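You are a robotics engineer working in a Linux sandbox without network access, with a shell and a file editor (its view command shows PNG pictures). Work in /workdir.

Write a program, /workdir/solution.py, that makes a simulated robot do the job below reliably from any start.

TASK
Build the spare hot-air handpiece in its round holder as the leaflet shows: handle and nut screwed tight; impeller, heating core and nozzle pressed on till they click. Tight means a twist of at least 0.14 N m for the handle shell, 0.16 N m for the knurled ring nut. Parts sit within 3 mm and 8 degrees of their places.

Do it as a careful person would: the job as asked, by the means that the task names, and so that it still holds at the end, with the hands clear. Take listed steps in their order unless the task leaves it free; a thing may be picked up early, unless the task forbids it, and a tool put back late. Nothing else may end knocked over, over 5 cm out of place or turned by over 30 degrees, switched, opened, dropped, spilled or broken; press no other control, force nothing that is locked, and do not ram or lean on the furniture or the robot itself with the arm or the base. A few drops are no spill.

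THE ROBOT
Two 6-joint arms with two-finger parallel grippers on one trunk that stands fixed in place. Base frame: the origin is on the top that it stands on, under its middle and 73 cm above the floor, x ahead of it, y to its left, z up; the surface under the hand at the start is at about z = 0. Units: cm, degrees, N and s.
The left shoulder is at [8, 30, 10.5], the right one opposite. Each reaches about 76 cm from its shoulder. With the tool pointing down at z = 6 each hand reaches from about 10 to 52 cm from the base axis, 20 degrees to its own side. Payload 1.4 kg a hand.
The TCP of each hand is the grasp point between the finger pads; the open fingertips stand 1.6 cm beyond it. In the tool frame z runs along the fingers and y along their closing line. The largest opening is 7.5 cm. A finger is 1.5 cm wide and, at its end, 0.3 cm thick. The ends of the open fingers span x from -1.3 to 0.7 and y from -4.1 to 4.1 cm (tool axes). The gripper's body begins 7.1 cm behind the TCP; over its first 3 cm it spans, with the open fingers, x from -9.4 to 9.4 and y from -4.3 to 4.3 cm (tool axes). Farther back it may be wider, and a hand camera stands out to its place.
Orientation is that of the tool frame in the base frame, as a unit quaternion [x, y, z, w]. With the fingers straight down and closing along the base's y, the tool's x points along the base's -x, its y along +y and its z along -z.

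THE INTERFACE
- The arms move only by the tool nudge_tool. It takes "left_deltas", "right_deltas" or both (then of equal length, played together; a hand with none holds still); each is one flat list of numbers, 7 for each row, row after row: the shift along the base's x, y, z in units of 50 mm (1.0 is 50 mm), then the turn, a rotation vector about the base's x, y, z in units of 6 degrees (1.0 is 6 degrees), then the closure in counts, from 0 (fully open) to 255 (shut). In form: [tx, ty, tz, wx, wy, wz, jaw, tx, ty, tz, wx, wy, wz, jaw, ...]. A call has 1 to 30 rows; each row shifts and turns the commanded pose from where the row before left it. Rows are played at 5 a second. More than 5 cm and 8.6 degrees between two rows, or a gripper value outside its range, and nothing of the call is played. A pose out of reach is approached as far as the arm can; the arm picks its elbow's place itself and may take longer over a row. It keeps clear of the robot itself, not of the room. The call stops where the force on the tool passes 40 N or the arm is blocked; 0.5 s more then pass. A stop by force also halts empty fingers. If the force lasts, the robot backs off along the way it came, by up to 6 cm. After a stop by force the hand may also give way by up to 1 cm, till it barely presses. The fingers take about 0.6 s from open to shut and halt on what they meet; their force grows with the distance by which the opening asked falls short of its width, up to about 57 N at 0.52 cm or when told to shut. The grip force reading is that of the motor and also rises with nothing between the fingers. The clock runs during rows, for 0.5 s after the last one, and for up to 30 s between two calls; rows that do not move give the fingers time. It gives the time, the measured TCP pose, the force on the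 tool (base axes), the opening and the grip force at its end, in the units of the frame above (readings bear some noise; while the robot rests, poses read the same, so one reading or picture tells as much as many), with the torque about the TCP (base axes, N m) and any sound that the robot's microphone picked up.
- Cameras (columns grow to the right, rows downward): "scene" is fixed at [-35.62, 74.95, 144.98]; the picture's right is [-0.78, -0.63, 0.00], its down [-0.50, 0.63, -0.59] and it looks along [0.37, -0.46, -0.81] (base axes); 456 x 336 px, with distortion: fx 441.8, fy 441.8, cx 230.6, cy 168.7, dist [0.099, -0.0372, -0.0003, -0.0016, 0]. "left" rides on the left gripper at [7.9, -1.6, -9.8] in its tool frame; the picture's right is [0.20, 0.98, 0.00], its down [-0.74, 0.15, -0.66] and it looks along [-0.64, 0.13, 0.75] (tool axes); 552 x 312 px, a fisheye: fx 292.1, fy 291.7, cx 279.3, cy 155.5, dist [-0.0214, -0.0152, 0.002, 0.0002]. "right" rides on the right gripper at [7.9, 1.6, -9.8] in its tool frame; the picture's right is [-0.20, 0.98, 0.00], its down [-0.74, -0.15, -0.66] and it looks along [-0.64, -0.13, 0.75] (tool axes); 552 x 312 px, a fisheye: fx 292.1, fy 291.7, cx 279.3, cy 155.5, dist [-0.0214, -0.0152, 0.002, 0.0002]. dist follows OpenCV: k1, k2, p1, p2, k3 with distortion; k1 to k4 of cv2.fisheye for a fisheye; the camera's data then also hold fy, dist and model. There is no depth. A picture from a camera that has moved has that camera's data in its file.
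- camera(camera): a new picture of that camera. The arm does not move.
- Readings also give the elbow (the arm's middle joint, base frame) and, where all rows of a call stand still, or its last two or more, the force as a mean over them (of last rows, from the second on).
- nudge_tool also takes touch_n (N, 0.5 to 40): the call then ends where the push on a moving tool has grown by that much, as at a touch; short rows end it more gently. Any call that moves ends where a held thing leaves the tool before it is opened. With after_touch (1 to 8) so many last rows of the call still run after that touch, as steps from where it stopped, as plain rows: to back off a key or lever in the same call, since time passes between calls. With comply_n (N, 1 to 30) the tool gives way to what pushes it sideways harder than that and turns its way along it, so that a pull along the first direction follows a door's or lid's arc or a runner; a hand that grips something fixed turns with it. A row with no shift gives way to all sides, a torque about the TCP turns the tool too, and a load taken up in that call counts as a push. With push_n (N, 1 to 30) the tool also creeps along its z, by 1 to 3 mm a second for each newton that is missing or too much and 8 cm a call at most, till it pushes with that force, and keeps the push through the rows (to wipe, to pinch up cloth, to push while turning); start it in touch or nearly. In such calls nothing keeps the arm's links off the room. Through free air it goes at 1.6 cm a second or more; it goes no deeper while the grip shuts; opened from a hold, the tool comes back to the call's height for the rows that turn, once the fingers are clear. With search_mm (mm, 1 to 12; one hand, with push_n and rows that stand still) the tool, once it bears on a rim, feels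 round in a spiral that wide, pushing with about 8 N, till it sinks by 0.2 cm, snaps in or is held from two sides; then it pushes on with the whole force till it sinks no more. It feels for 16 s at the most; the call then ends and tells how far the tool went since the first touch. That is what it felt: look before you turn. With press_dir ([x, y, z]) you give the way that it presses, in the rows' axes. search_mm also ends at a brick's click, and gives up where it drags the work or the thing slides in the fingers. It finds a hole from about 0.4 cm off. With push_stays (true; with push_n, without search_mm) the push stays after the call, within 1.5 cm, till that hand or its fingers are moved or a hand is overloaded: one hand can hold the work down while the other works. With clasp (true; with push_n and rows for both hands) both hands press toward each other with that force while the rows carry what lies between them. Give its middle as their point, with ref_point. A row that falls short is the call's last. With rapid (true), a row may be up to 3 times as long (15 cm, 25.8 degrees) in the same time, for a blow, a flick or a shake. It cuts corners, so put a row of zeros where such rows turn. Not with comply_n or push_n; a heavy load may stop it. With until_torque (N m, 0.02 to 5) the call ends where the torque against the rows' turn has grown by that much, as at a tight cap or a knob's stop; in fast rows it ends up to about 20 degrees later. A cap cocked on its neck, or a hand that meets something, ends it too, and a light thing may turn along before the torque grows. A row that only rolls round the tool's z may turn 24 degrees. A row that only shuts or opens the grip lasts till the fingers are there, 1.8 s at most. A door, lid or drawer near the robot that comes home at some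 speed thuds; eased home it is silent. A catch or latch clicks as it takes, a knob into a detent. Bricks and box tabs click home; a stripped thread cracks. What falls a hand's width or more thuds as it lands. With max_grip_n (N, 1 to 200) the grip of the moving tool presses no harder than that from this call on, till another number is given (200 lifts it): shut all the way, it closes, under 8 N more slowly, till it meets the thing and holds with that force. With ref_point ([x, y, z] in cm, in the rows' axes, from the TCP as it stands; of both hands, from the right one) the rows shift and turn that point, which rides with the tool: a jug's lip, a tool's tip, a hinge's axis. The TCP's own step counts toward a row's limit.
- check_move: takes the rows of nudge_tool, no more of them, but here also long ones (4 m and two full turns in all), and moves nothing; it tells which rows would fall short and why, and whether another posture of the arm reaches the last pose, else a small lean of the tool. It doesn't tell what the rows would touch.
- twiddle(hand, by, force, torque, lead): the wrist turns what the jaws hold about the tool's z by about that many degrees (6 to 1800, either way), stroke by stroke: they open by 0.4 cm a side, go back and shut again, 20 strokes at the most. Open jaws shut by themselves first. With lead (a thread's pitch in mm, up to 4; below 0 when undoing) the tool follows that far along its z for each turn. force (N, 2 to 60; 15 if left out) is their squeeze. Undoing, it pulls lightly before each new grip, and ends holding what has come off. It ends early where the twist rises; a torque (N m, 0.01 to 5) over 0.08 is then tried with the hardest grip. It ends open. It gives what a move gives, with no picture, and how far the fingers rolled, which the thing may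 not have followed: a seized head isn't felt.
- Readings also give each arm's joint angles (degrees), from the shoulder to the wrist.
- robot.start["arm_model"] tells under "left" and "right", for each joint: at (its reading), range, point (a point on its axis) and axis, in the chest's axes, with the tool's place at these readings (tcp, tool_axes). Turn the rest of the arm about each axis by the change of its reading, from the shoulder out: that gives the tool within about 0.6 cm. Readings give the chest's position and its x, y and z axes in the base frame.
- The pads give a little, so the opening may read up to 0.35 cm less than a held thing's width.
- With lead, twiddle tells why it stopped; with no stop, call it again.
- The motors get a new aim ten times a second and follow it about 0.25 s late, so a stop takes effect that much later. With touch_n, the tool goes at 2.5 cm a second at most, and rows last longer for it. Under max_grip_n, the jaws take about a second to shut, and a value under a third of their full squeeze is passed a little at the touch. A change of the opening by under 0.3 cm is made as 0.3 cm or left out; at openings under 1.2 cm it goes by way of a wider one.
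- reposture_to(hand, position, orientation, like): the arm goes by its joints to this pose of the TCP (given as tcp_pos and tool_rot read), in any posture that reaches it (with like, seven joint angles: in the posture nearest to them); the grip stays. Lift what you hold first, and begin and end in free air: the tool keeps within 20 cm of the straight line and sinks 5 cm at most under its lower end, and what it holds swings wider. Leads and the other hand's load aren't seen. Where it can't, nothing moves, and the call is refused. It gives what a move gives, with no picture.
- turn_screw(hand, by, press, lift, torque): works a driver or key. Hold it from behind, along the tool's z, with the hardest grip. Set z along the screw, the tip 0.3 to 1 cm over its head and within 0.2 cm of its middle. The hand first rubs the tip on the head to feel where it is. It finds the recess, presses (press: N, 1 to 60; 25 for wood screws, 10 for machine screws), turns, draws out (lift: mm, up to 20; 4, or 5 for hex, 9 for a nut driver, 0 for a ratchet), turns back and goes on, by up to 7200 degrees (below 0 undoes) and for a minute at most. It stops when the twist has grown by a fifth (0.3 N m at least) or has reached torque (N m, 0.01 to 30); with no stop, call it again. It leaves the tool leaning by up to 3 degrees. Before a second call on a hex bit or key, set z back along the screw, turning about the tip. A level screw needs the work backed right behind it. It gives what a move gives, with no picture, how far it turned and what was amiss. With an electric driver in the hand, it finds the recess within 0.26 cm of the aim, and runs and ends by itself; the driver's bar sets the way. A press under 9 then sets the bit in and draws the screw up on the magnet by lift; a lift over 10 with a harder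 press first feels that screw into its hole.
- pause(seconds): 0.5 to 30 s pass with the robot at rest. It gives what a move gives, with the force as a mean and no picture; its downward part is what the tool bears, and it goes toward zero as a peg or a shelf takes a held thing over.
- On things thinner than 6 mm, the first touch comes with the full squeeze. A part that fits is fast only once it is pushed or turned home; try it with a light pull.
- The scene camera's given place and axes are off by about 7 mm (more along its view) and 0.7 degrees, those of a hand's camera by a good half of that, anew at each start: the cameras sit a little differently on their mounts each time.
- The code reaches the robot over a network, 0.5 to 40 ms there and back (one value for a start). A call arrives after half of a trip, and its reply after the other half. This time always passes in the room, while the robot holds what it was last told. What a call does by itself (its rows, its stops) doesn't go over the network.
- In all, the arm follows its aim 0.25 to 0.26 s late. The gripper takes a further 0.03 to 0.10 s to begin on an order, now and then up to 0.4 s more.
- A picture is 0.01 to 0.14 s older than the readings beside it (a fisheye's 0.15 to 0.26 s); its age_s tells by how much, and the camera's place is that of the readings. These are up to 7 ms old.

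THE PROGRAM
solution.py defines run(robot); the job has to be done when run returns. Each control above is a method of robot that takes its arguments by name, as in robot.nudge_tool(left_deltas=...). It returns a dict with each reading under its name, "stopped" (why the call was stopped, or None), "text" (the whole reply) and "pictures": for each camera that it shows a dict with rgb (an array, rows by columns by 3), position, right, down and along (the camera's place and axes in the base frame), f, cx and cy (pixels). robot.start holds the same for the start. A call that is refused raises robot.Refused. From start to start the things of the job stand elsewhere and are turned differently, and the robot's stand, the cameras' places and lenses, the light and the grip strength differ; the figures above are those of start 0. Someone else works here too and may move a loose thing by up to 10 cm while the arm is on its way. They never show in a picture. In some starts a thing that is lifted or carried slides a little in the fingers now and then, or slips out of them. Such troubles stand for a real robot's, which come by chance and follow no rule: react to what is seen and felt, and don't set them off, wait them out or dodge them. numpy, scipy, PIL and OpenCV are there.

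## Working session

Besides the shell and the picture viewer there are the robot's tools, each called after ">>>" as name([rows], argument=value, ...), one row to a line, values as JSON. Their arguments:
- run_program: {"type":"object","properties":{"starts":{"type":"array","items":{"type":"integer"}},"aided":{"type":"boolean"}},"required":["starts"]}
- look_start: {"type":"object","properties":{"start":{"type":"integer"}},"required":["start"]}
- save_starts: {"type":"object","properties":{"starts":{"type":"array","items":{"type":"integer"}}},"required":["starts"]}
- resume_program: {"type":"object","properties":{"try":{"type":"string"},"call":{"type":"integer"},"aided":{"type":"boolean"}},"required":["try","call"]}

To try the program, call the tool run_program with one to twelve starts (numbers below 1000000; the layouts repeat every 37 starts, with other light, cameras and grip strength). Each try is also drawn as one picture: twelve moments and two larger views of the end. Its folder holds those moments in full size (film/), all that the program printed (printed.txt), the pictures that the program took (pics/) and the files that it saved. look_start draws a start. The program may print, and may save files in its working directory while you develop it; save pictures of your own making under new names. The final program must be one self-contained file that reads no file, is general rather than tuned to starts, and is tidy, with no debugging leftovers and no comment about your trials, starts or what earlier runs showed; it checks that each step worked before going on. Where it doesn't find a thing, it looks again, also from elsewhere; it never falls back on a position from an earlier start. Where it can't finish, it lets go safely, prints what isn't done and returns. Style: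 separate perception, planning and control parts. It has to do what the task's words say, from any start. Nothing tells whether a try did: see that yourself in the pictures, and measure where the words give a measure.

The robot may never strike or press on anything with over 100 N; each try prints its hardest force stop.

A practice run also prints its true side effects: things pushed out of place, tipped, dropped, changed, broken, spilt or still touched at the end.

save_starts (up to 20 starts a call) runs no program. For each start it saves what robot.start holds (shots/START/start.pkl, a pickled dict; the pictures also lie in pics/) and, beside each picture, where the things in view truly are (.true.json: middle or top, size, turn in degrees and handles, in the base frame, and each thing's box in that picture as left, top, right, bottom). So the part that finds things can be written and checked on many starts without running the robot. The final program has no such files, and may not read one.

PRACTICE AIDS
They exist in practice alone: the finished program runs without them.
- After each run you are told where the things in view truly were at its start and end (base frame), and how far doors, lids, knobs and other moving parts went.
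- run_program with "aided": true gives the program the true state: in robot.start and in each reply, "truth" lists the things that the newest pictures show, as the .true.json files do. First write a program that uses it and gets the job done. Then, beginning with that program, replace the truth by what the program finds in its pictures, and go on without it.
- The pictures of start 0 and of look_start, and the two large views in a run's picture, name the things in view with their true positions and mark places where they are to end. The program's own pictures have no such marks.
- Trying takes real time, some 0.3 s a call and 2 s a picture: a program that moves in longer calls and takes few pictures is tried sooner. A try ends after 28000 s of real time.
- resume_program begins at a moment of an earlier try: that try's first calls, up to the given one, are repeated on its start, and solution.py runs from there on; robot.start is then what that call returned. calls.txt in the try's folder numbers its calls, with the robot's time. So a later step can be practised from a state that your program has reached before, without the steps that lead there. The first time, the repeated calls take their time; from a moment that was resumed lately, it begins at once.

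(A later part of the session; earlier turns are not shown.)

```bash
cd /workdir; cat src/d_planning.py
```

```text
# ======================================================================================================================
# Planning: the leaflet's steps, grips, viewpoints and routes
# ======================================================================================================================

# Heights of a part's foot: at its mouth it begins to slide on or into its guide, at its rest it stops by itself,
# and at its seat it is home. Over its lead-in, just above the mouth, it already passes close round other parts.
Step = namedtuple("Step", "name guide mouth rest seat finish lead_in", defaults=[0])
STEPS = [
    Step("drum", "holder", 2.8, 0.8, 0.8, None),
    Step("motor", "drum", 2.3, 1.2, 1.2, None),
    Step("damper", "motor", 5.2, 2.2, 2.2, None),
    Step("impeller", "motor", 6.4, 5.42, 5.3, "click"),
    Step("handle", "drum", 4.8, 4.35, 3.85, "screw", 0.7),
    Step("sleeve", "handle", 16.05, 8.42, 8.42, None),
    Step("trim", "handle", 16.05, 13.42, 13.42, None),
    Step("core", "handle", 16.95, 16.2, 16.05, "click"),
    Step("mica", "core", 22.45, 17.05, 17.05, None),
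    Step("barrel", "mica", 22.05, 16.05, 16.05, None),
    Step("insulator", "barrel", 23.45, 16.3, 16.3, None),
    Step("nut", "barrel", 23.45, 15.45, 14.97, "screw"),
    Step("guard", "barrel", 23.45, 17.68, 17.68, None),
    Step("nozzle", "barrel", 23.45, 23.2, 22.27, "click"),
]
# The stretch of each part's height where the pads may take it.
WALLS = {"drum": (0, 3.15), "motor": (0, 3.95), "damper": (0, 2.8), "impeller": (0, 1.4), "handle": (4.8, 12.1),
         "sleeve": (0, 5), "trim": (0, 1.2), "core": (1.1, 6.3), "mica": (0, 5), "barrel": (0.3, 7.4),
         "insulator": (0, 0.8), "nut": (0, 2.45), "guard": (0, 3.2), "nozzle": (0, 1.35)}
SKEWS, ROLLS = np.array([0, 16, -16, 32, -32, 46, -46]) * DEG, np.array([0, 7.5]) * DEG
JOINT_ROOM, FINGER_ROOM, RELEASE_ROOM, BACK_OFF, HOVER = 4 * DEG, 0.8, 0.35, 5.0, 1.0
LONGEST_LEVER, REGRIP_COST, RELAY_COST = 14, 9, 8

# An arm, its grip, how it comes at the part, and where it brings it. early is None for a relay on the bench,
# else how far above its rest on the stack the part is let go.
Transfer = namedtuple("Transfer", "cost side grip skew gap goal early")


def width_of(name):
    return 2 * SHAPES[name].radius_at(np.mean(WALLS[name]) - 0.1, np.mean(WALLS[name]) + 0.1)


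def open_gap(name, room=FINGER_ROOM):
    return min(width_of(name) + 2 * room, OPEN_GAP)


class World:
    """All that the arms must keep clear of: the bench, the fixtures, the loose parts and what is built so far."""

    def __init__(self):
        self.loose, self.built, self.fixtures = {}, {}, []
        self.leaning = False  # whether the stack was seen to lean in its holder
        self.mishaps = []  # the arms and tool poses with which the present step has gone wrong

    @property
    def bodies(self):
        return list(self.built.values()) + list(self.loose.values())

    @property
    def top(self):
        return max(body.at(body.shape.height)[2] for body in self.built.values())

    def build(self, step, height):
        """Notes that the step's part is on the stack with its foot at this height."""
        guide = self.built[step.guide]
        body = Body(step.name, make_pose(np.r_[guide.foot[:2], height], self.built["holder"].pose[:3, :3]))
        spin = 2 * DEG if step.name == "drum" else 1e-3
        self.built[step.name] = body.expect([0.03, 0.03, 0.04], 0.25 * DEG, spin, parent=guide)
        return body

    def distance(self, points, without=(), horizon=3.0):
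        """How far points are from the nearest thing; beyond the horizon, things are not looked for."""
        flat = points.reshape(-1, 3)
        columns, distance = flat.T.copy(), np.minimum(flat[:, 2], horizon)
        low, high = columns.min(1) - horizon, columns.max(1) + horizon
        for thing in [body for body in self.bodies if body.name not in without] + self.fixtures:
            first, last = thing.bounds
            if (first < high).all() and (last > low).all():
                near = np.flatnonzero((columns[1] > first[1] - horizon) & (columns[1] < last[1] + horizon))
                for i in (0, 2):
                    near = near[np.abs(columns[i, near] - (first[i] + last[i]) / 2) < (last[i] - first[i]) / 2 + horizon]
                distance[near] = np.minimum(distance[near], thing.distance(flat[near]))
        return distance.reshape(points.shape[:-1])


class Skin:
    """Points on a hand, in tool axes, in patches; each patch needs a least room."""

    def __init__(self, side, gap):
        pieces = [(to_world(frame, hull.skin), need) for frame in finger_frames(gap)
                  for hull, need in ((FINGER_TIP, 0.12), (FINGER_ROOT, 0.3))]
        pieces += [(hull.skin, 0.7) for hull in (HAND_BODY, HAND_WRIST, CAMERA_STALK, CAMERA_HEAD[side])]
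        patches = []
        while pieces:
            points, need = pieces.pop()
            if len(points) > 16:
                lengthwise = points[:, np.ptp(points, axis=0).argmax()].argsort()
                pieces += [(half, need) for half in np.array_split(points[lengthwise], 2)]
            else:
                spans = np.linalg.norm(points[:, None] - points, axis=2).max(1)
                patches.append((np.resize(points, (16, 3)), need, points[spans.argmin()], spans.min()))
        self.points, self.needs, self.middles, self.radii = (np.array(column) for column in zip(*patches))

    def room(self, world, tools, least, enough, without=()):
        """The room at each patch for many tool poses: exact between least and enough, if no other patch has less."""
        apart = world.distance(to_world(tools, self.middles), without, (self.radii + enough).max())
        unsure = (apart - self.radii < enough) & (apart >= least).all(1, keepdims=True)
        pose, patch = np.nonzero(unsure)
        if len(pose):
            apart[unsure] = world.distance(to_world(tools[pose], self.points[patch]), without, np.max(enough)).min(1)
        return np.minimum(apart, enough)


@functools.lru_cache(None)
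def hand_skin(side, gap):
    return Skin(side, gap)


def hand_spheres(tools, side):
    y = CAMERA_MOUNT[side][1, 3]
    return to_world(tools, np.array([(-4.4, 0, -18), (-4.4, 0, -13), (8, y, -10.6), (3, 0, -11), (-1, 0, 0)] + [
        (x, s * y, z) for x, y, z in ((-1.5, 2.8, -8), (-7, 2.8, -8), (-2, 3, -3.5), (0, 2, 0)) for s in (1, -1)]))


def arm_spheres(calibration, q):
    frames = calibration.frames(q)
    return np.concatenate([link_spheres(frames), hand_spheres(frames[..., 6, :, :], calibration.side)], -2)


def arms_apart(spheres, other):
    """The room between an arm (many postures) and the spheres of the other arm."""
    squares = (spheres ** 2).sum(-1)[..., None] + (other ** 2).sum(-1) - 2 * spheres @ other.T
    return np.sqrt(np.maximum(squares.min((-1, -2)), 0)) - 2 * LINK_RADIUS


# The robot keeps its hands out of these rounded boxes: the arms' footings, the trunk, and the other arm where it rises.
GUARDED = [(Block(make_pose((x, y, 0)), half), rounding) for y in (30, -30)
           for x, half, rounding in ((6.2, (1.1, 8.4, 4.3), 2.2), (4.8, (1.4, 2.8, 5.8), 3.4))]
GUARDED.append((Block(make_pose(), (0, 0, 8.5)), 4.0))
OTHER_ARM = {side: (Block(make_pose((5.5, y, 0)), (0.7, 0.7, 26)), 5.0) for side, y in zip(SIDES, (-30, 30))}
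UPPER_ARM_RADIUS, BODY_DOUBT = 4.1, 0.6


@functools.lru_cache(None)
def guarded_hand(side, gap):
    """Points on a hand, and the room that the robot keeps round each of them toward its own body."""
    pieces = [(to_world(frame, points), 0.8) for frame in finger_frames(gap)
              for points in (FINGER_TIP.corners, FINGER_ROOT.skin[::3])]
    pieces += [(HAND_BODY.skin[::2], 0), (HAND_WRIST.skin[::2], -1.1), (CAMERA_HEAD[side].corners, -0.4)]
    rooms = [np.full(len(points), room) for points, room in pieces]
    return np.vstack([points for points, _ in pieces]), np.concatenate(rooms)


def body_room(calibration, q, gap):
    """How much nearer the hand could come to the robot's own body before the robot, going by its readings, holds it back."""
    frames, (skin, kept) = calibration.chain.frames(q), guarded_hand(calibration.side, round(gap))
    room = np.full(len(q), 3.0)
    near = hand_spheres(frames[:, 6], calibration.side)[..., 0].min(1) < 20
    points, (shoulder, elbow) = to_world(frames[near, 6], skin), np.moveaxis(frames[near, 1:3, None, :3, 3], 1, 0)
    along = np.clip(((points - shoulder) * unit(elbow - shoulder)).sum(2, keepdims=True), 0, None)
    apart = np.linalg.norm(points - shoulder - along * unit(elbow - shoulder), axis=2) - UPPER_ARM_RADIUS
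    for block, rounding in GUARDED + [OTHER_ARM[calibration.side]]:
        close = (np.abs(points[..., 1] - block.pose[1, 3]) < block.half[1] + rounding + 4) & (points[..., 0] < 15)
        apart[close] = np.minimum(apart[close], block.distance(points[close]) - rounding)
    room[near] = np.minimum((apart - kept).min(1), 3.0)
    return room


def posture_cost(calibration, tools, gap=OPEN_GAP):
    """What it costs to hold these tool poses: infinite out of reach, little with all joints far from their ends."""
    q = calibration.solve(tools)
    room = np.minimum(calibration.chain.room(q), 78 * DEG - np.abs(q[:, 4]))
    near = np.full(len(q), -np.inf)
    near[room > JOINT_ROOM] = body_room(calibration, q[room > JOINT_ROOM], gap)
    cost = (np.maximum(16 * DEG - room, 0) / (8 * DEG)) ** 2 + (q[:, 4] / (50 * DEG)) ** 2 + (q[:, 5] / (140 * DEG)) ** 2
    return np.where(near > -BODY_DOUBT, cost + 2.5 * np.maximum(1.8 - near, 0) ** 2, np.inf)


def press_cost(calibration, tools):
    """What it costs to press straight down in these poses: infinite where the wrist would give way too far."""
    chain, q = calibration.chain, calibration.solve(tools)
    levers = chain.levers(q, EZ)
    at_wrist = np.linalg.norm(levers[..., 3:], axis=-1)
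    possible = (chain.room(q + 26 * levers / chain.STIFFNESS) > DEG) & (at_wrist < LONGEST_LEVER)
    return np.where(possible, 15 * chain.softness(q, EZ), np.inf)


def link_room(world, frames):
    """The room round the links that stand clear of the robot's footing."""
    return world.distance(link_spheres(frames)[:, 5:], horizon=LINK_RADIUS + 3.6).min(1) - LINK_RADIUS


def crowding_cost(world, calibration, tools, gap, without):
    """What it costs to have the hand at these poses: infinite where the arm touches something, nothing in the open."""
    skin = hand_skin(calibration.side, round(gap, 1))
    ratio = (skin.room(world, tools, skin.needs, 3 * skin.needs, without) / skin.needs).min(1)
    free = ratio >= 1
    if free.any():
        ratio[free] = np.minimum(ratio[free], link_room(world, calibration.frames(calibration.solve(tools[free]))) / 1.2)
    return np.where(ratio >= 1, 0.6 * (3 - ratio) ** 2, np.inf)


def backed_off(tools, distance):
    return shifted(tools, -distance * tools[..., :3, 2])


def on_finger(points, margin):
    """Whether points (tool axes), seen along the closing line, lie within the fingers' outline grown by margin."""
    x, z = points[..., 0], points[..., 2]
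    return (z < 1.56 + margin) & (x < 0.58 + margin) & (x > -0.67 - 0.855 * (1.55 - z) - 1.3 * margin)


@functools.lru_cache(None)
def grips_of(name):
    """Tool poses in the part's frame that pinch its wall, and their costs: less for a longer line of contact."""
    shape, (low, high) = Shape(PROFILES[name]), WALLS[name]
    wall = np.arange(low + 0.025, high, 0.05)[:, None] * EZ
    wider = [(x * np.sqrt(r * r - width_of(name) ** 2 / 4), 0, h) for h in np.arange(0, shape.height, 0.1)
             for r in [shape.radius_at(h - 0.05, h + 0.05)] if r > width_of(name) / 2 + 0.15 for x in (-1, 0, 1)]
    heights = np.arange(high - 0.6, max(low - 1.0, -0.1), -0.4 if high - low < 4.5 else -0.8)
    pitches, depths = np.r_[0:91:10, 105, 120, 140], np.linspace(0.5, 1.25, 2 if high - low > 1.3 else 4)
    hand = hand_skin("left", round(open_gap(name), 1))
    grips, costs = [], []
    for pitch, height, depth in itertools.product(np.unique([pitches, -pitches]), heights, depths):
        grip = make_pose(rotation=about(1, -pitch * DEG) @ TOOL_DOWN) @ make_pose(-depth * EZ)
        grip = shifted(grip, (height - to_world(grip, FINGER_TIP.corners[:2])[:, 2].min()) * EZ)
        lines = [to_local(grip, wall + error * EX) for error in (-0.15, 0.15)]
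        contact = 0.05 * min((on_finger(line, 0) & (line[:, 2] > -1)).sum() for line in lines)
        clear = not (wider and on_finger(to_local(grip, np.array(wider)), 0.3).any())
        if contact >= 0.3 and clear and (shape.distance(to_world(grip, hand.points)).T > 1.3 * hand.needs).all():
            grips.append(grip)
            costs.append(3 * max(1.5 - contact, 0) ** 2 + 0.3 * abs(pitch) / 90)
    return np.array(grips), np.array(costs)


@functools.lru_cache(None)
def clear_grips(name):
    """For each grip and spin, whether the hand keeps clear of what stands out from the part."""
    block, tools = SHAPES[name].block, SPINS @ grips_of(name)[0][:, None]
    if block is None:
        return np.ones(tools.shape[:2], bool)
    points = np.vstack([hand_skin("left", round(gap, 1)).points.reshape(-1, 3) for gap in (width_of(name), open_gap(name))])
    return np.array([block.distance(to_world(row, points)).min(1) > 0.7 for row in tools])


def mishap_cost(world, side, tools):
    """What it costs to try again what has gone wrong."""
    return sum(6 * np.exp(-(((tools - tool) * (1.7, 1.7, 1.7, 0.3)) ** 2).sum((-1, -2)))
               for arm, tool in world.mishaps if arm == side)


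def path_cost(world, calibration, mask, stations, without=()):
    """The cost of passing these (tool poses, opening) stations, for the entries of the mask; no opening: reach only."""
    posture, crowding = np.where(mask, 0.0, np.inf), np.zeros(mask.shape)
    for tools, gap in stations:
        left = np.isfinite(posture + crowding)
        posture[left] = np.maximum(posture[left], posture_cost(calibration, tools[left], stations[0][1]))
        left = np.isfinite(posture + crowding)
        if gap is not None and left.any():
            crowding[left] = np.maximum(crowding[left], crowding_cost(world, calibration, tools[left], gap, without))
    return posture + crowding + mishap_cost(world, calibration.side, stations[0][0])


def bench_costs(world, calibration, name, tools, gap, mask=True):
    """The cost of taking a part from the bench, or setting it down, at each of these tool poses."""
    mask = mask & (tools[..., 2, 2] < -0.5) & (np.abs(tools[..., 2, 1]) < 0.3)
    stations = [(tools, gap), (backed_off(tools, 2), gap), (backed_off(tools, BACK_OFF), gap), (shifted(tools, 4 * EZ), None)]
    return path_cost(world, calibration, mask, stations, [name]) + 6 * tools[..., 2, 1] ** 2


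def skewed(tools, skew):
    """Tool poses turned about the upright through their fingertips. Closing there turns a lying part into the grip."""
    tips = backed_off(tools, -0.8)[..., :3, 3]
    return make_pose(tips, about(2, skew)) @ make_pose(-tips) @ tools
< truncated lines 275-410 >
...       self.picks = {side: pick_costs(world, calibration, world.loose[name], self.clear)
                      for side, calibration in calibrations.items()}
        self.ahead = dict.fromkeys(calibrations, np.inf)
        self.best = Transfer(np.inf, *[None] * 6)

    def consider(self, side, costs, goal, early=None):
        """Takes in the costs, by grip, spin and heading, of what may follow a pick; goal gives the part's pose for them."""
        picks, ways = self.picks[side]
        self.ahead[side] = np.minimum(self.ahead[side], costs.min(2) + self.grip_costs[:, None])
        total = (picks + self.grip_costs[:, None])[..., None] + costs
        grip, spin, end = np.unravel_index(total.argmin(), total.shape)
        if total[grip, spin, end] < self.best.cost:
            skew, roll, gap = ways[grip, spin]
            spun = make_pose(rotation=about(2, roll)) @ SPINS[spin]
            self.best = Transfer(total[grip, spin, end], side, spun @ self.grips[grip], skew, gap,
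                                 goal(grip, spin, end) @ inverse(spun), None if early is None else early[grip, end])

    def consider_stack(self, step, within_reach):
        """Considers the grips that can, or those that cannot, be had on the part as it lies."""
        for side, calibration in self.calibrations.items():
            grips = np.isfinite(self.picks[side][0]).any(1) == within_reach
            places, early = place_costs(self.world, calibration, step, grips[:, None] & self.clear)
            self.consider(side, np.where(np.eye(len(SPINS)) + (self.name != "drum"), places[:, None], np.inf),
                          lambda grip, spin, end: rest_pose(self.world, step) @ SPINS[end], early)

    def consider_relays(self, relays):
        for relay, onward in [(relay, relay.onward(self.ahead)) for relay in relays]:
            for side, costs in onward.items():
                self.consider(side, costs, relay.pose)

    def relays(self, lying):
        return [Relay(self.world, self.calibrations, self.name, spot, lying) for spot in free_spots(self.world, self.name)]

    def to_stack(self, step):
        """The move to the stack, or to the first of up to two relays that open a way there."""
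        self.consider_stack(step, True)
        if self.best.cost > RELAY_COST + 7:
            self.consider_stack(step, False)
            relays = self.relays(False)
            self.consider_relays(relays)
            if self.best.cost > 2 * RELAY_COST + 7:
                self.consider_relays(relays + self.relays(True))
        return self.best

    def aside(self):
        """The move to any free spot."""
        self.ahead = dict.fromkeys(self.ahead, np.zeros((len(self.grips), len(SPINS))))
        self.consider_relays(self.relays(abs(self.world.loose[self.name].axis[2]) < 0.6))
        return self.best


def lowest_fingertip(tools, gap):
    return to_world(tools, np.vstack([to_world(frame, FINGER_TIP.corners) for frame in finger_frames(gap)]))[..., 2].min(-1)


def plan_set_down(world, calibration, name, grip):
    """Tool poses, best first, that set a part with this grip down on the bench, or just above it."""
    lean = min(0.6 * np.arctan(2 * SHAPES[name].radius_at(0, 0.3) / SHAPES[name].height), 30 * DEG)
    tilts, gap = np.r_[0, lean / 2, lean, lying_tilt(name)], open_gap(name)
    rests = np.array([SPINS[::2, None] @ resting(name, tilt) @ SPINS for tilt in tilts])
    tools = make_pose(np.reshape(free_spots(world, name, 6), (-1, 1, 1, 1, 3))) @ rests @ grip
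    lifts = np.maximum(0.2 - lowest_fingertip(tools, gap), 0)
    tools = shifted(tools, lifts[..., None] * EZ)
    costs = bench_costs(world, calibration, name, tools, gap) + np.array([0, 8, 16, 5])[:, None, None] + 10 * lifts
    return tools[np.isfinite(costs)][np.argsort(costs[np.isfinite(costs)])]


def world_at(world, step):
    """The world as it will be when the turn of a later step has come."""
    later = World()
    later.fixtures, later.built, later.loose = world.fixtures, dict(world.built), dict(world.loose)
    for earlier in STEPS[:STEPS.index(step)]:
        later.loose.pop(earlier.name, None)
        later.build(earlier, earlier.seat)
    return later


def plan_strokes(world, calibrations, body):
    """How to screw a part on: the cost, the arm, and its tool poses in the part's frame from a stroke's start to its end."""
    grips, grip_costs = grips_of(body.name)
    tools, gap, plans = body.pose @ SPINS @ grips[:, None], open_gap(body.name, 0.55), []
    for side, calibration in calibrations.items():
        stations = [(shifted(tools, -0.3 * EZ), gap), (backed_off(tools, 2), gap), (backed_off(tools, BACK_OFF), gap)]
        costs = path_cost(world, calibration, tools[..., 2, 2] < -0.2, stations, [body.name])
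        for count in range(3, 10):
            spans = (np.arange(len(SPINS))[:, None] - np.arange(count)) % len(SPINS)
            rolls = np.abs(np.diff(calibration.solve(tools)[..., 5][:, spans], axis=2)).max(2)
            total = np.where(rolls < 1, costs[:, spans].mean(2) + grip_costs[:, None] + 24 / count, np.inf)
            grip, first = np.unravel_index(total.argmin(), total.shape)
            plans.append((total[grip, first], side, SPINS[spans[first]] @ grips[grip]))
    return min(plans, key=lambda plan: plan[0])


def plan_press(world, calibrations, body):
    """How to press a part home with a stiff arm: the cost, the arm, and its tool pose in the part's frame."""
    grips, grip_costs = grips_of(body.name)
    tools, gap, plans = body.pose @ SPINS @ grips[:, None], open_gap(body.name, 0.55), []
    for side, calibration in calibrations.items():
        stations = [(shifted(tools, -0.2 * EZ), gap), (backed_off(tools, 2), gap), (backed_off(tools, 3.5), gap)]
        costs = path_cost(world, calibration, tools[..., 2, 2] < -0.2, stations, [body.name])
        too_deep = body.distance(backed_off(tools, 2)[..., :3, 3]) < 0.3  # the fingers do not come free by backing off
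        total = costs + grip_costs[:, None] + press_cost(calibration, tools) + 4 * too_deep
        grip, spin = np.unravel_index(total.argmin(), total.shape)
        plans.append((total[grip, spin], side, SPINS[spin] @ grips[grip]))
    return min(plans, key=lambda plan: plan[0])


def viewpoints(calibration, target, distances, elevations):
    """Reachable tool poses whose camera has the target in the clear part of its picture, with their costs."""
    aims = about(0, np.array([-9, -9, -9, -17]) * DEG) @ about(1, np.array([0, -22, 22, 0]) * DEG)
    bearing, elevation, roll = box_corners(np.arange(24) * 15, elevations, np.arange(18) * 20).T * DEG
    toward = about(2, bearing) @ about(1, np.pi / 2 + elevation) @ about(2, roll)
    cameras = make_pose(target - np.reshape(distances, (-1, 1, 1, 1)) * toward[:, None, :, 2], toward[:, None] @ aims)
    tools = cameras.reshape(-1, 4, 4) @ inverse(calibration.mount)
    cost = posture_cost(calibration, tools) + 0.2 * (np.arange(len(tools)) % len(aims) > 0)
    return tools[np.isfinite(cost)], cost[np.isfinite(cost)]


def room_for(world, calibration, q, gap, other, load=None):
    """The room round an arm in these postures: from the things, from the other arm's spheres, and round its load,
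    which may hang a little lower than it was taken."""
    frames = calibration.frames(q)
    tools = frames[:, 6]
    room = hand_skin(calibration.side, round(gap, 1)).room(world, tools, 0, 3.5).min(1)
    room = np.minimum(room, link_room(world, frames) + 0.5)
    if load is not None:
        room = np.minimum(room, world.distance(to_world(tools, load) - EZ, horizon=3.5).min(1))
    room = np.minimum(room, body_room(calibration, q, gap) + 2.0)
    spheres = np.concatenate([link_spheres(frames), hand_spheres(tools, calibration.side)], 1)
    return np.minimum(room, arms_apart(spheres, other) - 1.8)


JOINT_LEVERS = np.array([40, 35, 30, 24, 20, 13.0])


def way(a, b):
    return np.linalg.norm((b - a) * JOINT_LEVERS, axis=-1)


def between(a, b, spacing):
    return a + (b - a) * np.linspace(0, 1, int(way(a, b) / spacing) + 2)[:, None]


def via_postures(calibration, start, goal, count, generator):
    """Postures that a route may pass: its ends and blends of them, raised, drawn in or backed off."""
    share = generator.choice([0.0, 1.0, 0.25, 0.5, 0.75], (count, 1), p=[0.29, 0.29, 0.14, 0.14, 0.14])
    tools = calibration.tool(start + share * (goal - start))
    outward = unit((tools[:, :3, 3] - calibration.chain.base) * (1, 1, 0))
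    size, up, out, back, lean = generator.uniform((0.1, -3, -20, 0, -0.4), (1, 22, 6, 10, 0.8), (count, 5)).T[..., None]
    shift = up * EZ + out * outward - back * tools[:, :3, 2] + generator.normal(0, 5, (count, 1)) * np.cross(EZ, outward)
    leaned = turn(size * lean * np.cross(outward, EZ)) @ tools[:, :3, :3]
    q = calibration.solve(make_pose(tools[:, :3, 3] + size * shift, leaned))
    return q[(calibration.chain.room(q) > JOINT_ROOM) & (np.abs(q[:, 4]) < 75 * DEG)]


def plan_route(room, calibration, start, goal, barred):
    """Corners, in joint angles, of a free route that shuns the barred postures; near its ends it may be as close to
    things as the ends are."""
    ends, generator = np.array([start, goal]), np.random.default_rng(0)
    end_room = np.minimum(room(ends) - 0.25, 2.0)

    def free(q):
        shuns = np.all([way(q, posture) > min(*way(ends, posture), 9) - 0.05 for posture in barred], 0)
        return shuns & (room(q) > np.minimum((end_room + 0.12 * way(q[:, None], ends)).min(1), margin))

    def open_way(a, b):
        return free(between(a, b, 1.5)).all()

    def grow(tree, via):
        branches = tree[:1] + sorted(tree[1:], key=lambda branch: way(branch[-1], via))[:2]
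        grown = next(([branch + [via]] for branch in branches if open_way(branch[-1], via)), [])
        tree += grown
        return grown

    trees = [[[start]], [[goal]]]
    for count, margin in ((150, 2.5), (300, 2.0), (600, 1.3)):
        if open_way(start, goal):
            return ends
        vias = via_postures(calibration, start, goal, count, generator)
        for via in sorted(vias[free(vias)], key=lambda q: way(start, q) + way(q, goal)):
            reached = grow(trees[0], via) + grow(trees[1], via)
            if len(reached) == 2:
                rest, corners = reached[0][1:] + reached[1][-2::-1], [start]
                while rest:
                    last = next(i for i in reversed(range(len(rest))) if i == 0 or open_way(corners[-1], rest[i]))
                    corners, rest = corners + [rest[last]], rest[last + 1:]
                return np.array(corners)
    return None


FROM_THE_SIDE, FROM_ABOVE = ((17, 21, 26, 31, 37), (5, 18, 32, 46)), ((30, 36, 42), (48, 62, 78))


def rings(centre, radius, heights):
    """Points on level rings at these heights above a place."""
    return (centre + radius * heading(np.arange(6) * np.pi / 3) + np.reshape(heights, (-1, 1, 1)) * EZ).reshape(-1, 3)


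def hidden_share(calibration, tools, gap, points, hands):
    """For each tool pose, the share of the points that the camera's own hand, or one of the other hands, hides."""
    eyes = np.repeat((tools @ calibration.mount)[:, :3, 3], len(points), 0)
    hidden = hand_hides(np.eye(4), gap, calibration.mount[:3, 3], to_world(inverse(tools), points).reshape(-1, 3), 0.2)
    for tool, opening, side in hands:
        hidden |= hand_hides(tool, opening, eyes, np.tile(points, (len(tools), 1)), 0.1, side)
    return hidden.reshape(len(tools), len(points)).mean(1)


def plan_view(world, calibration, q_now, gap, points, others, ranges, across=(), hands=()):
    """A few postures, best first, from which an arm's camera sees the points, at one of the (distances, elevations).

    others are spheres to keep clear of, across are directions that the line of sight should be square to,
    and hands are the (tool, opening, side) of hands that may hide the points.
    """
    target = points.mean(0)
    tools, cost = viewpoints(calibration, target, *ranges)
    sight, q = target - (tools @ calibration.mount)[:, :3, 3], calibration.solve(tools)
    cost = cost + np.linalg.norm(sight, axis=1) / 7 + way(q_now, q) / 100
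    cost = cost + 7 * ((unit(sight) @ unit(np.reshape(across, (-1, 3))).T) ** 2).sum(1)
    lines = target - unit(sight)[:, None] * np.arange(5, 17, 1.5)[:, None]
    cost, total = cost + 6 * (world.distance(lines).min(1) < 0.7), np.full(len(cost), np.inf)
    for chunk in np.array_split(np.argsort(cost), len(cost) // 400 + 1):
        if (total < cost[chunk].min()).sum() > 12:
            break
        chunk = chunk[room_for(world, calibration, q[chunk], gap, others) > 3.2]
        total[chunk] = cost[chunk] + 9 * hidden_share(calibration, tools[chunk], gap, points, hands)
    postures = []
    while len(postures) < 4 and np.isfinite(total.min()):
        postures.append(q[total.argmin()])
        total[way(postures[-1], q) < 12] = np.inf
    return np.reshape(postures, (-1, 6))


def parking(calibration):
    """Postures for an arm that is not needed: drawn in, high, and turned outward a little or more."""
    outward = np.sign(calibration.chain.base[1]) * np.array([20, 50, 80]) * DEG
    return calibration.solve(make_pose(calibration.chain.base + 21 * heading(outward) + 20 * EZ,
                                       about(2, outward) @ about(1, -22 * DEG) @ TOOL_DOWN))


# The first look round, for the left arm: each pass has the base joint's stations and the other five joints (degrees).
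PASSES = [((70, 35, 0, -35, -68), (-7, 6, -12, 0, 0)),
          ((-48, -20, 8, 36, 64, 92), (-20, 34, -19, -44, 72)),
          ((50, 25, 0, -25, -50, -74), (-3, 18, -21, 47, -85))]


def keep_out(y, half_width, height, back):
    """Blocks over a stretch of the bench where things of this height may stand anywhere, and a leaflet along its back."""
    return [Block(make_pose((40, y, 0)), (36, half_width, height)),
            Block(make_pose((back, y, 0), about(1, LEAFLET_LEAN)) @ make_pose((10, 0, 15)), (10, half_width, 15))]


def neighbours(world):
    """Blocks over the neighbours' places, which begin on both sides of the parts."""
    x, y, _ = world.built["holder"].foot
    edges = [(sign, max([sign * y + 47] + [sign * body.middle[1] + 8 for body in world.bodies])) for sign in (1, -1)]
    return [block for sign, edge in edges for block in keep_out(sign * (edge + 40), 40, 7.5, x + 6)]


def sweep(side):
    """The postures from which an arm first looks at the bench."""
    mirror = np.array([-1, 1, 1, 1, -1, -1]) if side == "right" else 1
    return np.array([(station, *joints) for stations, joints in PASSES for station in stations]) * mirror * DEG


def raised(calibration, tool):
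    """A pose straight above a tool that points down, high enough to be over any part, and leaning so that it is in reach."""
    outward = unit((tool[:3, 3] - calibration.chain.base) * (1, 1, 0))
    return nudged(tool, np.r_[max(19 - tool[2, 3], 0) * EZ - 3 * outward, 22 * DEG * np.cross(outward, EZ)])
```

```bash
cd /workdir; ls runs/049_start70 | head -30; ls runs/049_start70 | wc -l; sed -n 1,3p runs/049_start70/calls.txt | cut -c1-400;  grep -nE "^ *(81[4-9]|82[01])\b" runs/049_start70/calls.txt | cut -c1-900; cat dev/sv.py; cat dev/lib.py
```

```text
calls.txt
film
film.png
log.txt
pics
printed.txt
s0075_survey.pkl
s0078_take_drum.pkl
s0089_meas_drum.pkl
s0094_meas_drum.pkl
s0112_HEIG_drum.pkl
s0112_done_drum.pkl
s0116_take_motor.pkl
s0136_meas_motor.pkl
s0146_meas_motor.pkl
s0162_HEIG_motor.pkl
s0162_done_motor.pkl
s0166_take_damper.pkl
s0176_meas_damper.pkl
s0184_meas_damper.pkl
s0201_HEIG_damper.pkl
s0201_done_damper.pkl
s0205_take_impeller.pkl
s0215_meas_impeller.pkl
s0224_meas_impeller.pkl
s0249_HEIG_impeller.pkl
s0249_done_impeller.pkl
s0253_take_nozzle.pkl
s0272_take_handle.pkl
s0289_meas_handle.pkl
171
1 1.6 s nudge_tool
2 3.1 s nudge_tool
3 5.5 s nudge_tool
814:814 1241.1 s nudge_tool
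815:815 1241.2 s camera
816:816 1243.3 s nudge_tool
817:817 1243.4 s camera
818:818 1260.8 s nudge_tool
819:819 1265.2 s nudge_tool
820:820 1266.2 s nudge_tool
821:821 1266.2 s camera
def load_survey(k):
    f=sorted(glob.glob('/workdir/runs/*_start%d/sv.pkl'%k))[-1]; S=pickle.load(open(f,'rb'))
    cal={s:Calibration(Chain(S['model'][s],np.array([0,0,S['chest'][2]])),s) for s in SIDES}
    pics=[];T={}
    for d in S['D']:
        p=dict(d['pic']); p['rgb']=cv2.imdecode(p['rgb'],1); o=SIDES[d['side']=='left']
        pics.append(Picture(p,cal[d['side']],d['gap'],d["slack"],np.zeros(6),(cal[o],*d['other'])))
        T.update({t['name']:t for t in d['truth']})
    return cal,pics,T
KS=[0,1,2,3,4,5,7,8,10,12,14,16]
def true_bodies(T):
    B=[Body(SHORT[n],truth_pose(t)).expect([.04,.04,.01 if t['tilt']<45 else .05],(0.01 if t['tilt']<45 else 0.5)*DEG) for n,t in T.items() if n in SHORT]
    c=T['scrap tray']['centre']
    return B+[Body('holder',make_pose((c[0]+6.5,c[1]+40.5,0),about(2,np.pi))).expect([.3,.3,.01],.01*DEG,2*DEG)]
def load_ref(k):
    cal,pics,T=load_survey(k); v,pl,poses=pickle.load(open('/workdir/dev/ref%d.pkl'%k,'rb'))
    for s in SIDES: cal[s].values=v[s]
    for p,x in zip(pics,pl): p.play=x; p.refresh()
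    return cal,pics,{n:Body(n,p) for n,p in poses.items()}
def cal_error(pics,ref,B):
    """per picture: error (cm) of where the parts seem to be, and after removing the common rigid part"""
    A=[];Bp=[]
    for p,r in zip(pics,ref):
        X=np.array([b.middle for b in B.values()]); u=r.project(X); ok=r.contains(u)&(np.linalg.norm(X-r.eye,axis=1)<45)
        for x,uu in zip(X[ok],u[ok]): A.append(p.on_level(uu,x[2])); Bp.append(x)
    A,Bp=np.array(A),np.array(Bp); M=np.c_[Bp[:,:2],np.ones(len(A))]; fit=M@np.linalg.lstsq(M,A[:,:2],rcond=None)[0]
    e=np.linalg.norm(A[:,:2]-fit,axis=1)
    return 'abs %.2f rel med %.2f p90 %.2f max %.2f'%(np.linalg.norm(A-Bp,axis=1).mean(),np.median(e),np.percentile(e,90),e.max())
def load_snap(f):
    st=pickle.load(open(sorted(glob.glob(f))[0],'rb'))
    cal={s:Calibration(Chain(st['model'][s],np.array([0,0,st['chest'][2]])),s) for s in SIDES}
    for s in SIDES: cal[s].values=st['arms'][s][0]
    pics=[]
    for d in st.get('pics',[]):
        p=Picture.__new__(Picture); p.calibration=cal[d['side']]; p.gap=d['gap']; p.other_arm=(cal[SIDES[d['side']=='left']],*d['other']); p.rgb=cv2.imdecode(d['rgb'],1)
        p.smooth=cv2.GaussianBlur(p.rgb.astype(np.uint16)*256,(0,0),0.6); p.focal,p.centre,p.lens,p.q,p.play=d['focal'],d['centre'],d['lens'],d["q"],d["play"]; p.bias=np.zeros(6); p.refresh(); pics.append(p)
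    W=World(); W.loose={n:on_bench(Body(n,p),0.2) for n,p in st['loose'].items()}
    for n,p in st['built'].items():
        if n=='holder': W.built[n]=on_bench(Body(n,p))
        else: W.build([s for s in STEPS if s.name==n][0],p[2,3]).pose=p
    W.fixtures=[Block(p,h) for p,h in st['fix']]+neighbours(W)
    return st,cal,pics,W
import glob, pickle, sys
for _f in sorted(glob.glob('/workdir/src/[a-e]_*.py')): exec(compile(open(_f).read(),_f,'exec'))
np.set_printoptions(precision=2,suppress=True,linewidth=200)
LONG={'drum':'blower drum','motor':'blower motor','damper':'yellow damper ring','impeller':'white impeller','handle':'handle shell','sleeve':'blue grip sleeve','trim':'red trim ring','core':'ceramic heating core','mica':'mica sleeve','barrel':'steel barrel','insulator':'orange insulating ring','nut':'knurled ring nut','guard':'perforated heat guard','nozzle':'brass nozzle'}
SHORT={v:k for k,v in LONG.items()}
def truth_pose(t):
    y,ti=np.radians([t['yaw'],t['tilt']]); c=np.array(t['centre'],float)
    if t['tilt']<45: R=about(2,y-np.pi/2)
    else: R=about(2,y)@about(1,ti)
    if t['name']=='blower drum': c=c-R[:,0]
    return make_pose(c-R[:,2]*t['size'][2]/2,R)
def grid(ims,nc):
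    h=max(i.shape[0] for i in ims); w=max(i.shape[1] for i in ims)
    ims=[np.pad(i,((0,h-i.shape[0]),(0,w-i.shape[1]),(0,0))) for i in ims]
    while len(ims)%nc: ims.append(np.zeros_like(ims[0]))
    return np.vstack([np.hstack(ims[i:i+nc]) for i in range(0,len(ims),nc)])
def draw(pic,bodies,sc=1.5,around=None,size=300,half=None,gamma=0.75,text=None,others=()):
    if around is None: M=np.array([[-sc,0,551*sc],[0,-sc,311*sc]]); wh=(int(552*sc),int(312*sc))
    else:
        uv=pic.project(around); sc=size/2/(half*292/np.linalg.norm(around-pic.eye)); M=np.array([[-sc,0,uv[0]*sc+size/2],[0,-sc,uv[1]*sc+size/2]]); wh=(size,size)
    im=cv2.warpAffine((255*(pic.rgb[...,::-1]/255.)**gamma).astype('u1'),M,wh,flags=cv2.INTER_CUBIC)
    for k,o in enumerate(outlines_of([pic],bodies,others)):
        col=(255,0,255) if o.body is bodies[0] else (255,255,0)
        for u in o.place()[1]: cv2.circle(im,tuple(((M[:,:2]@u+M[:,2])*16).astype(int)),12,col,-1,cv2.LINE_AA,4)
    if text: cv2.putText(im,text,(3,14),0,0.5,(0,255,255),1)
    return im
def include(f):
    exec(compile(open('/workdir/dev/'+f).read().split("\nif __name__")[0],f,'exec'),globals())
def plot(series,w=500,h=220,title='',x=None):
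    im=np.full((h,w,3),255,'u1'); S=[np.asarray(s,float) for s in series]
    lo=min(np.nanmin(s) for s in S); hi=max(np.nanmax(s) for s in S)+1e-9
    cols=[(0,0,220),(0,150,0),(220,0,0),(0,150,200),(150,0,150),(100,100,100)]
    Y=lambda v:h-10-(v-lo)/(hi-lo)*(h-30)
    cv2.line(im,(0,int(Y(0))),(w,int(Y(0))),(200,200,200))
    for s,c in zip(S,cols*3):
        xx=np.arange(len(s)) if x is None else np.asarray(x)
        P=np.c_[5+(xx-xx.min())/(np.ptp(xx)+1e-9)*(w-10),Y(s)]
        cv2.polylines(im,[(P*16).astype('i4')],False,c,1,cv2.LINE_AA,4)
    cv2.putText(im,'%s [%.2f, %.2f]'%(title,lo,hi),(3,13),0,0.45,(0,0,0),1); return im
```

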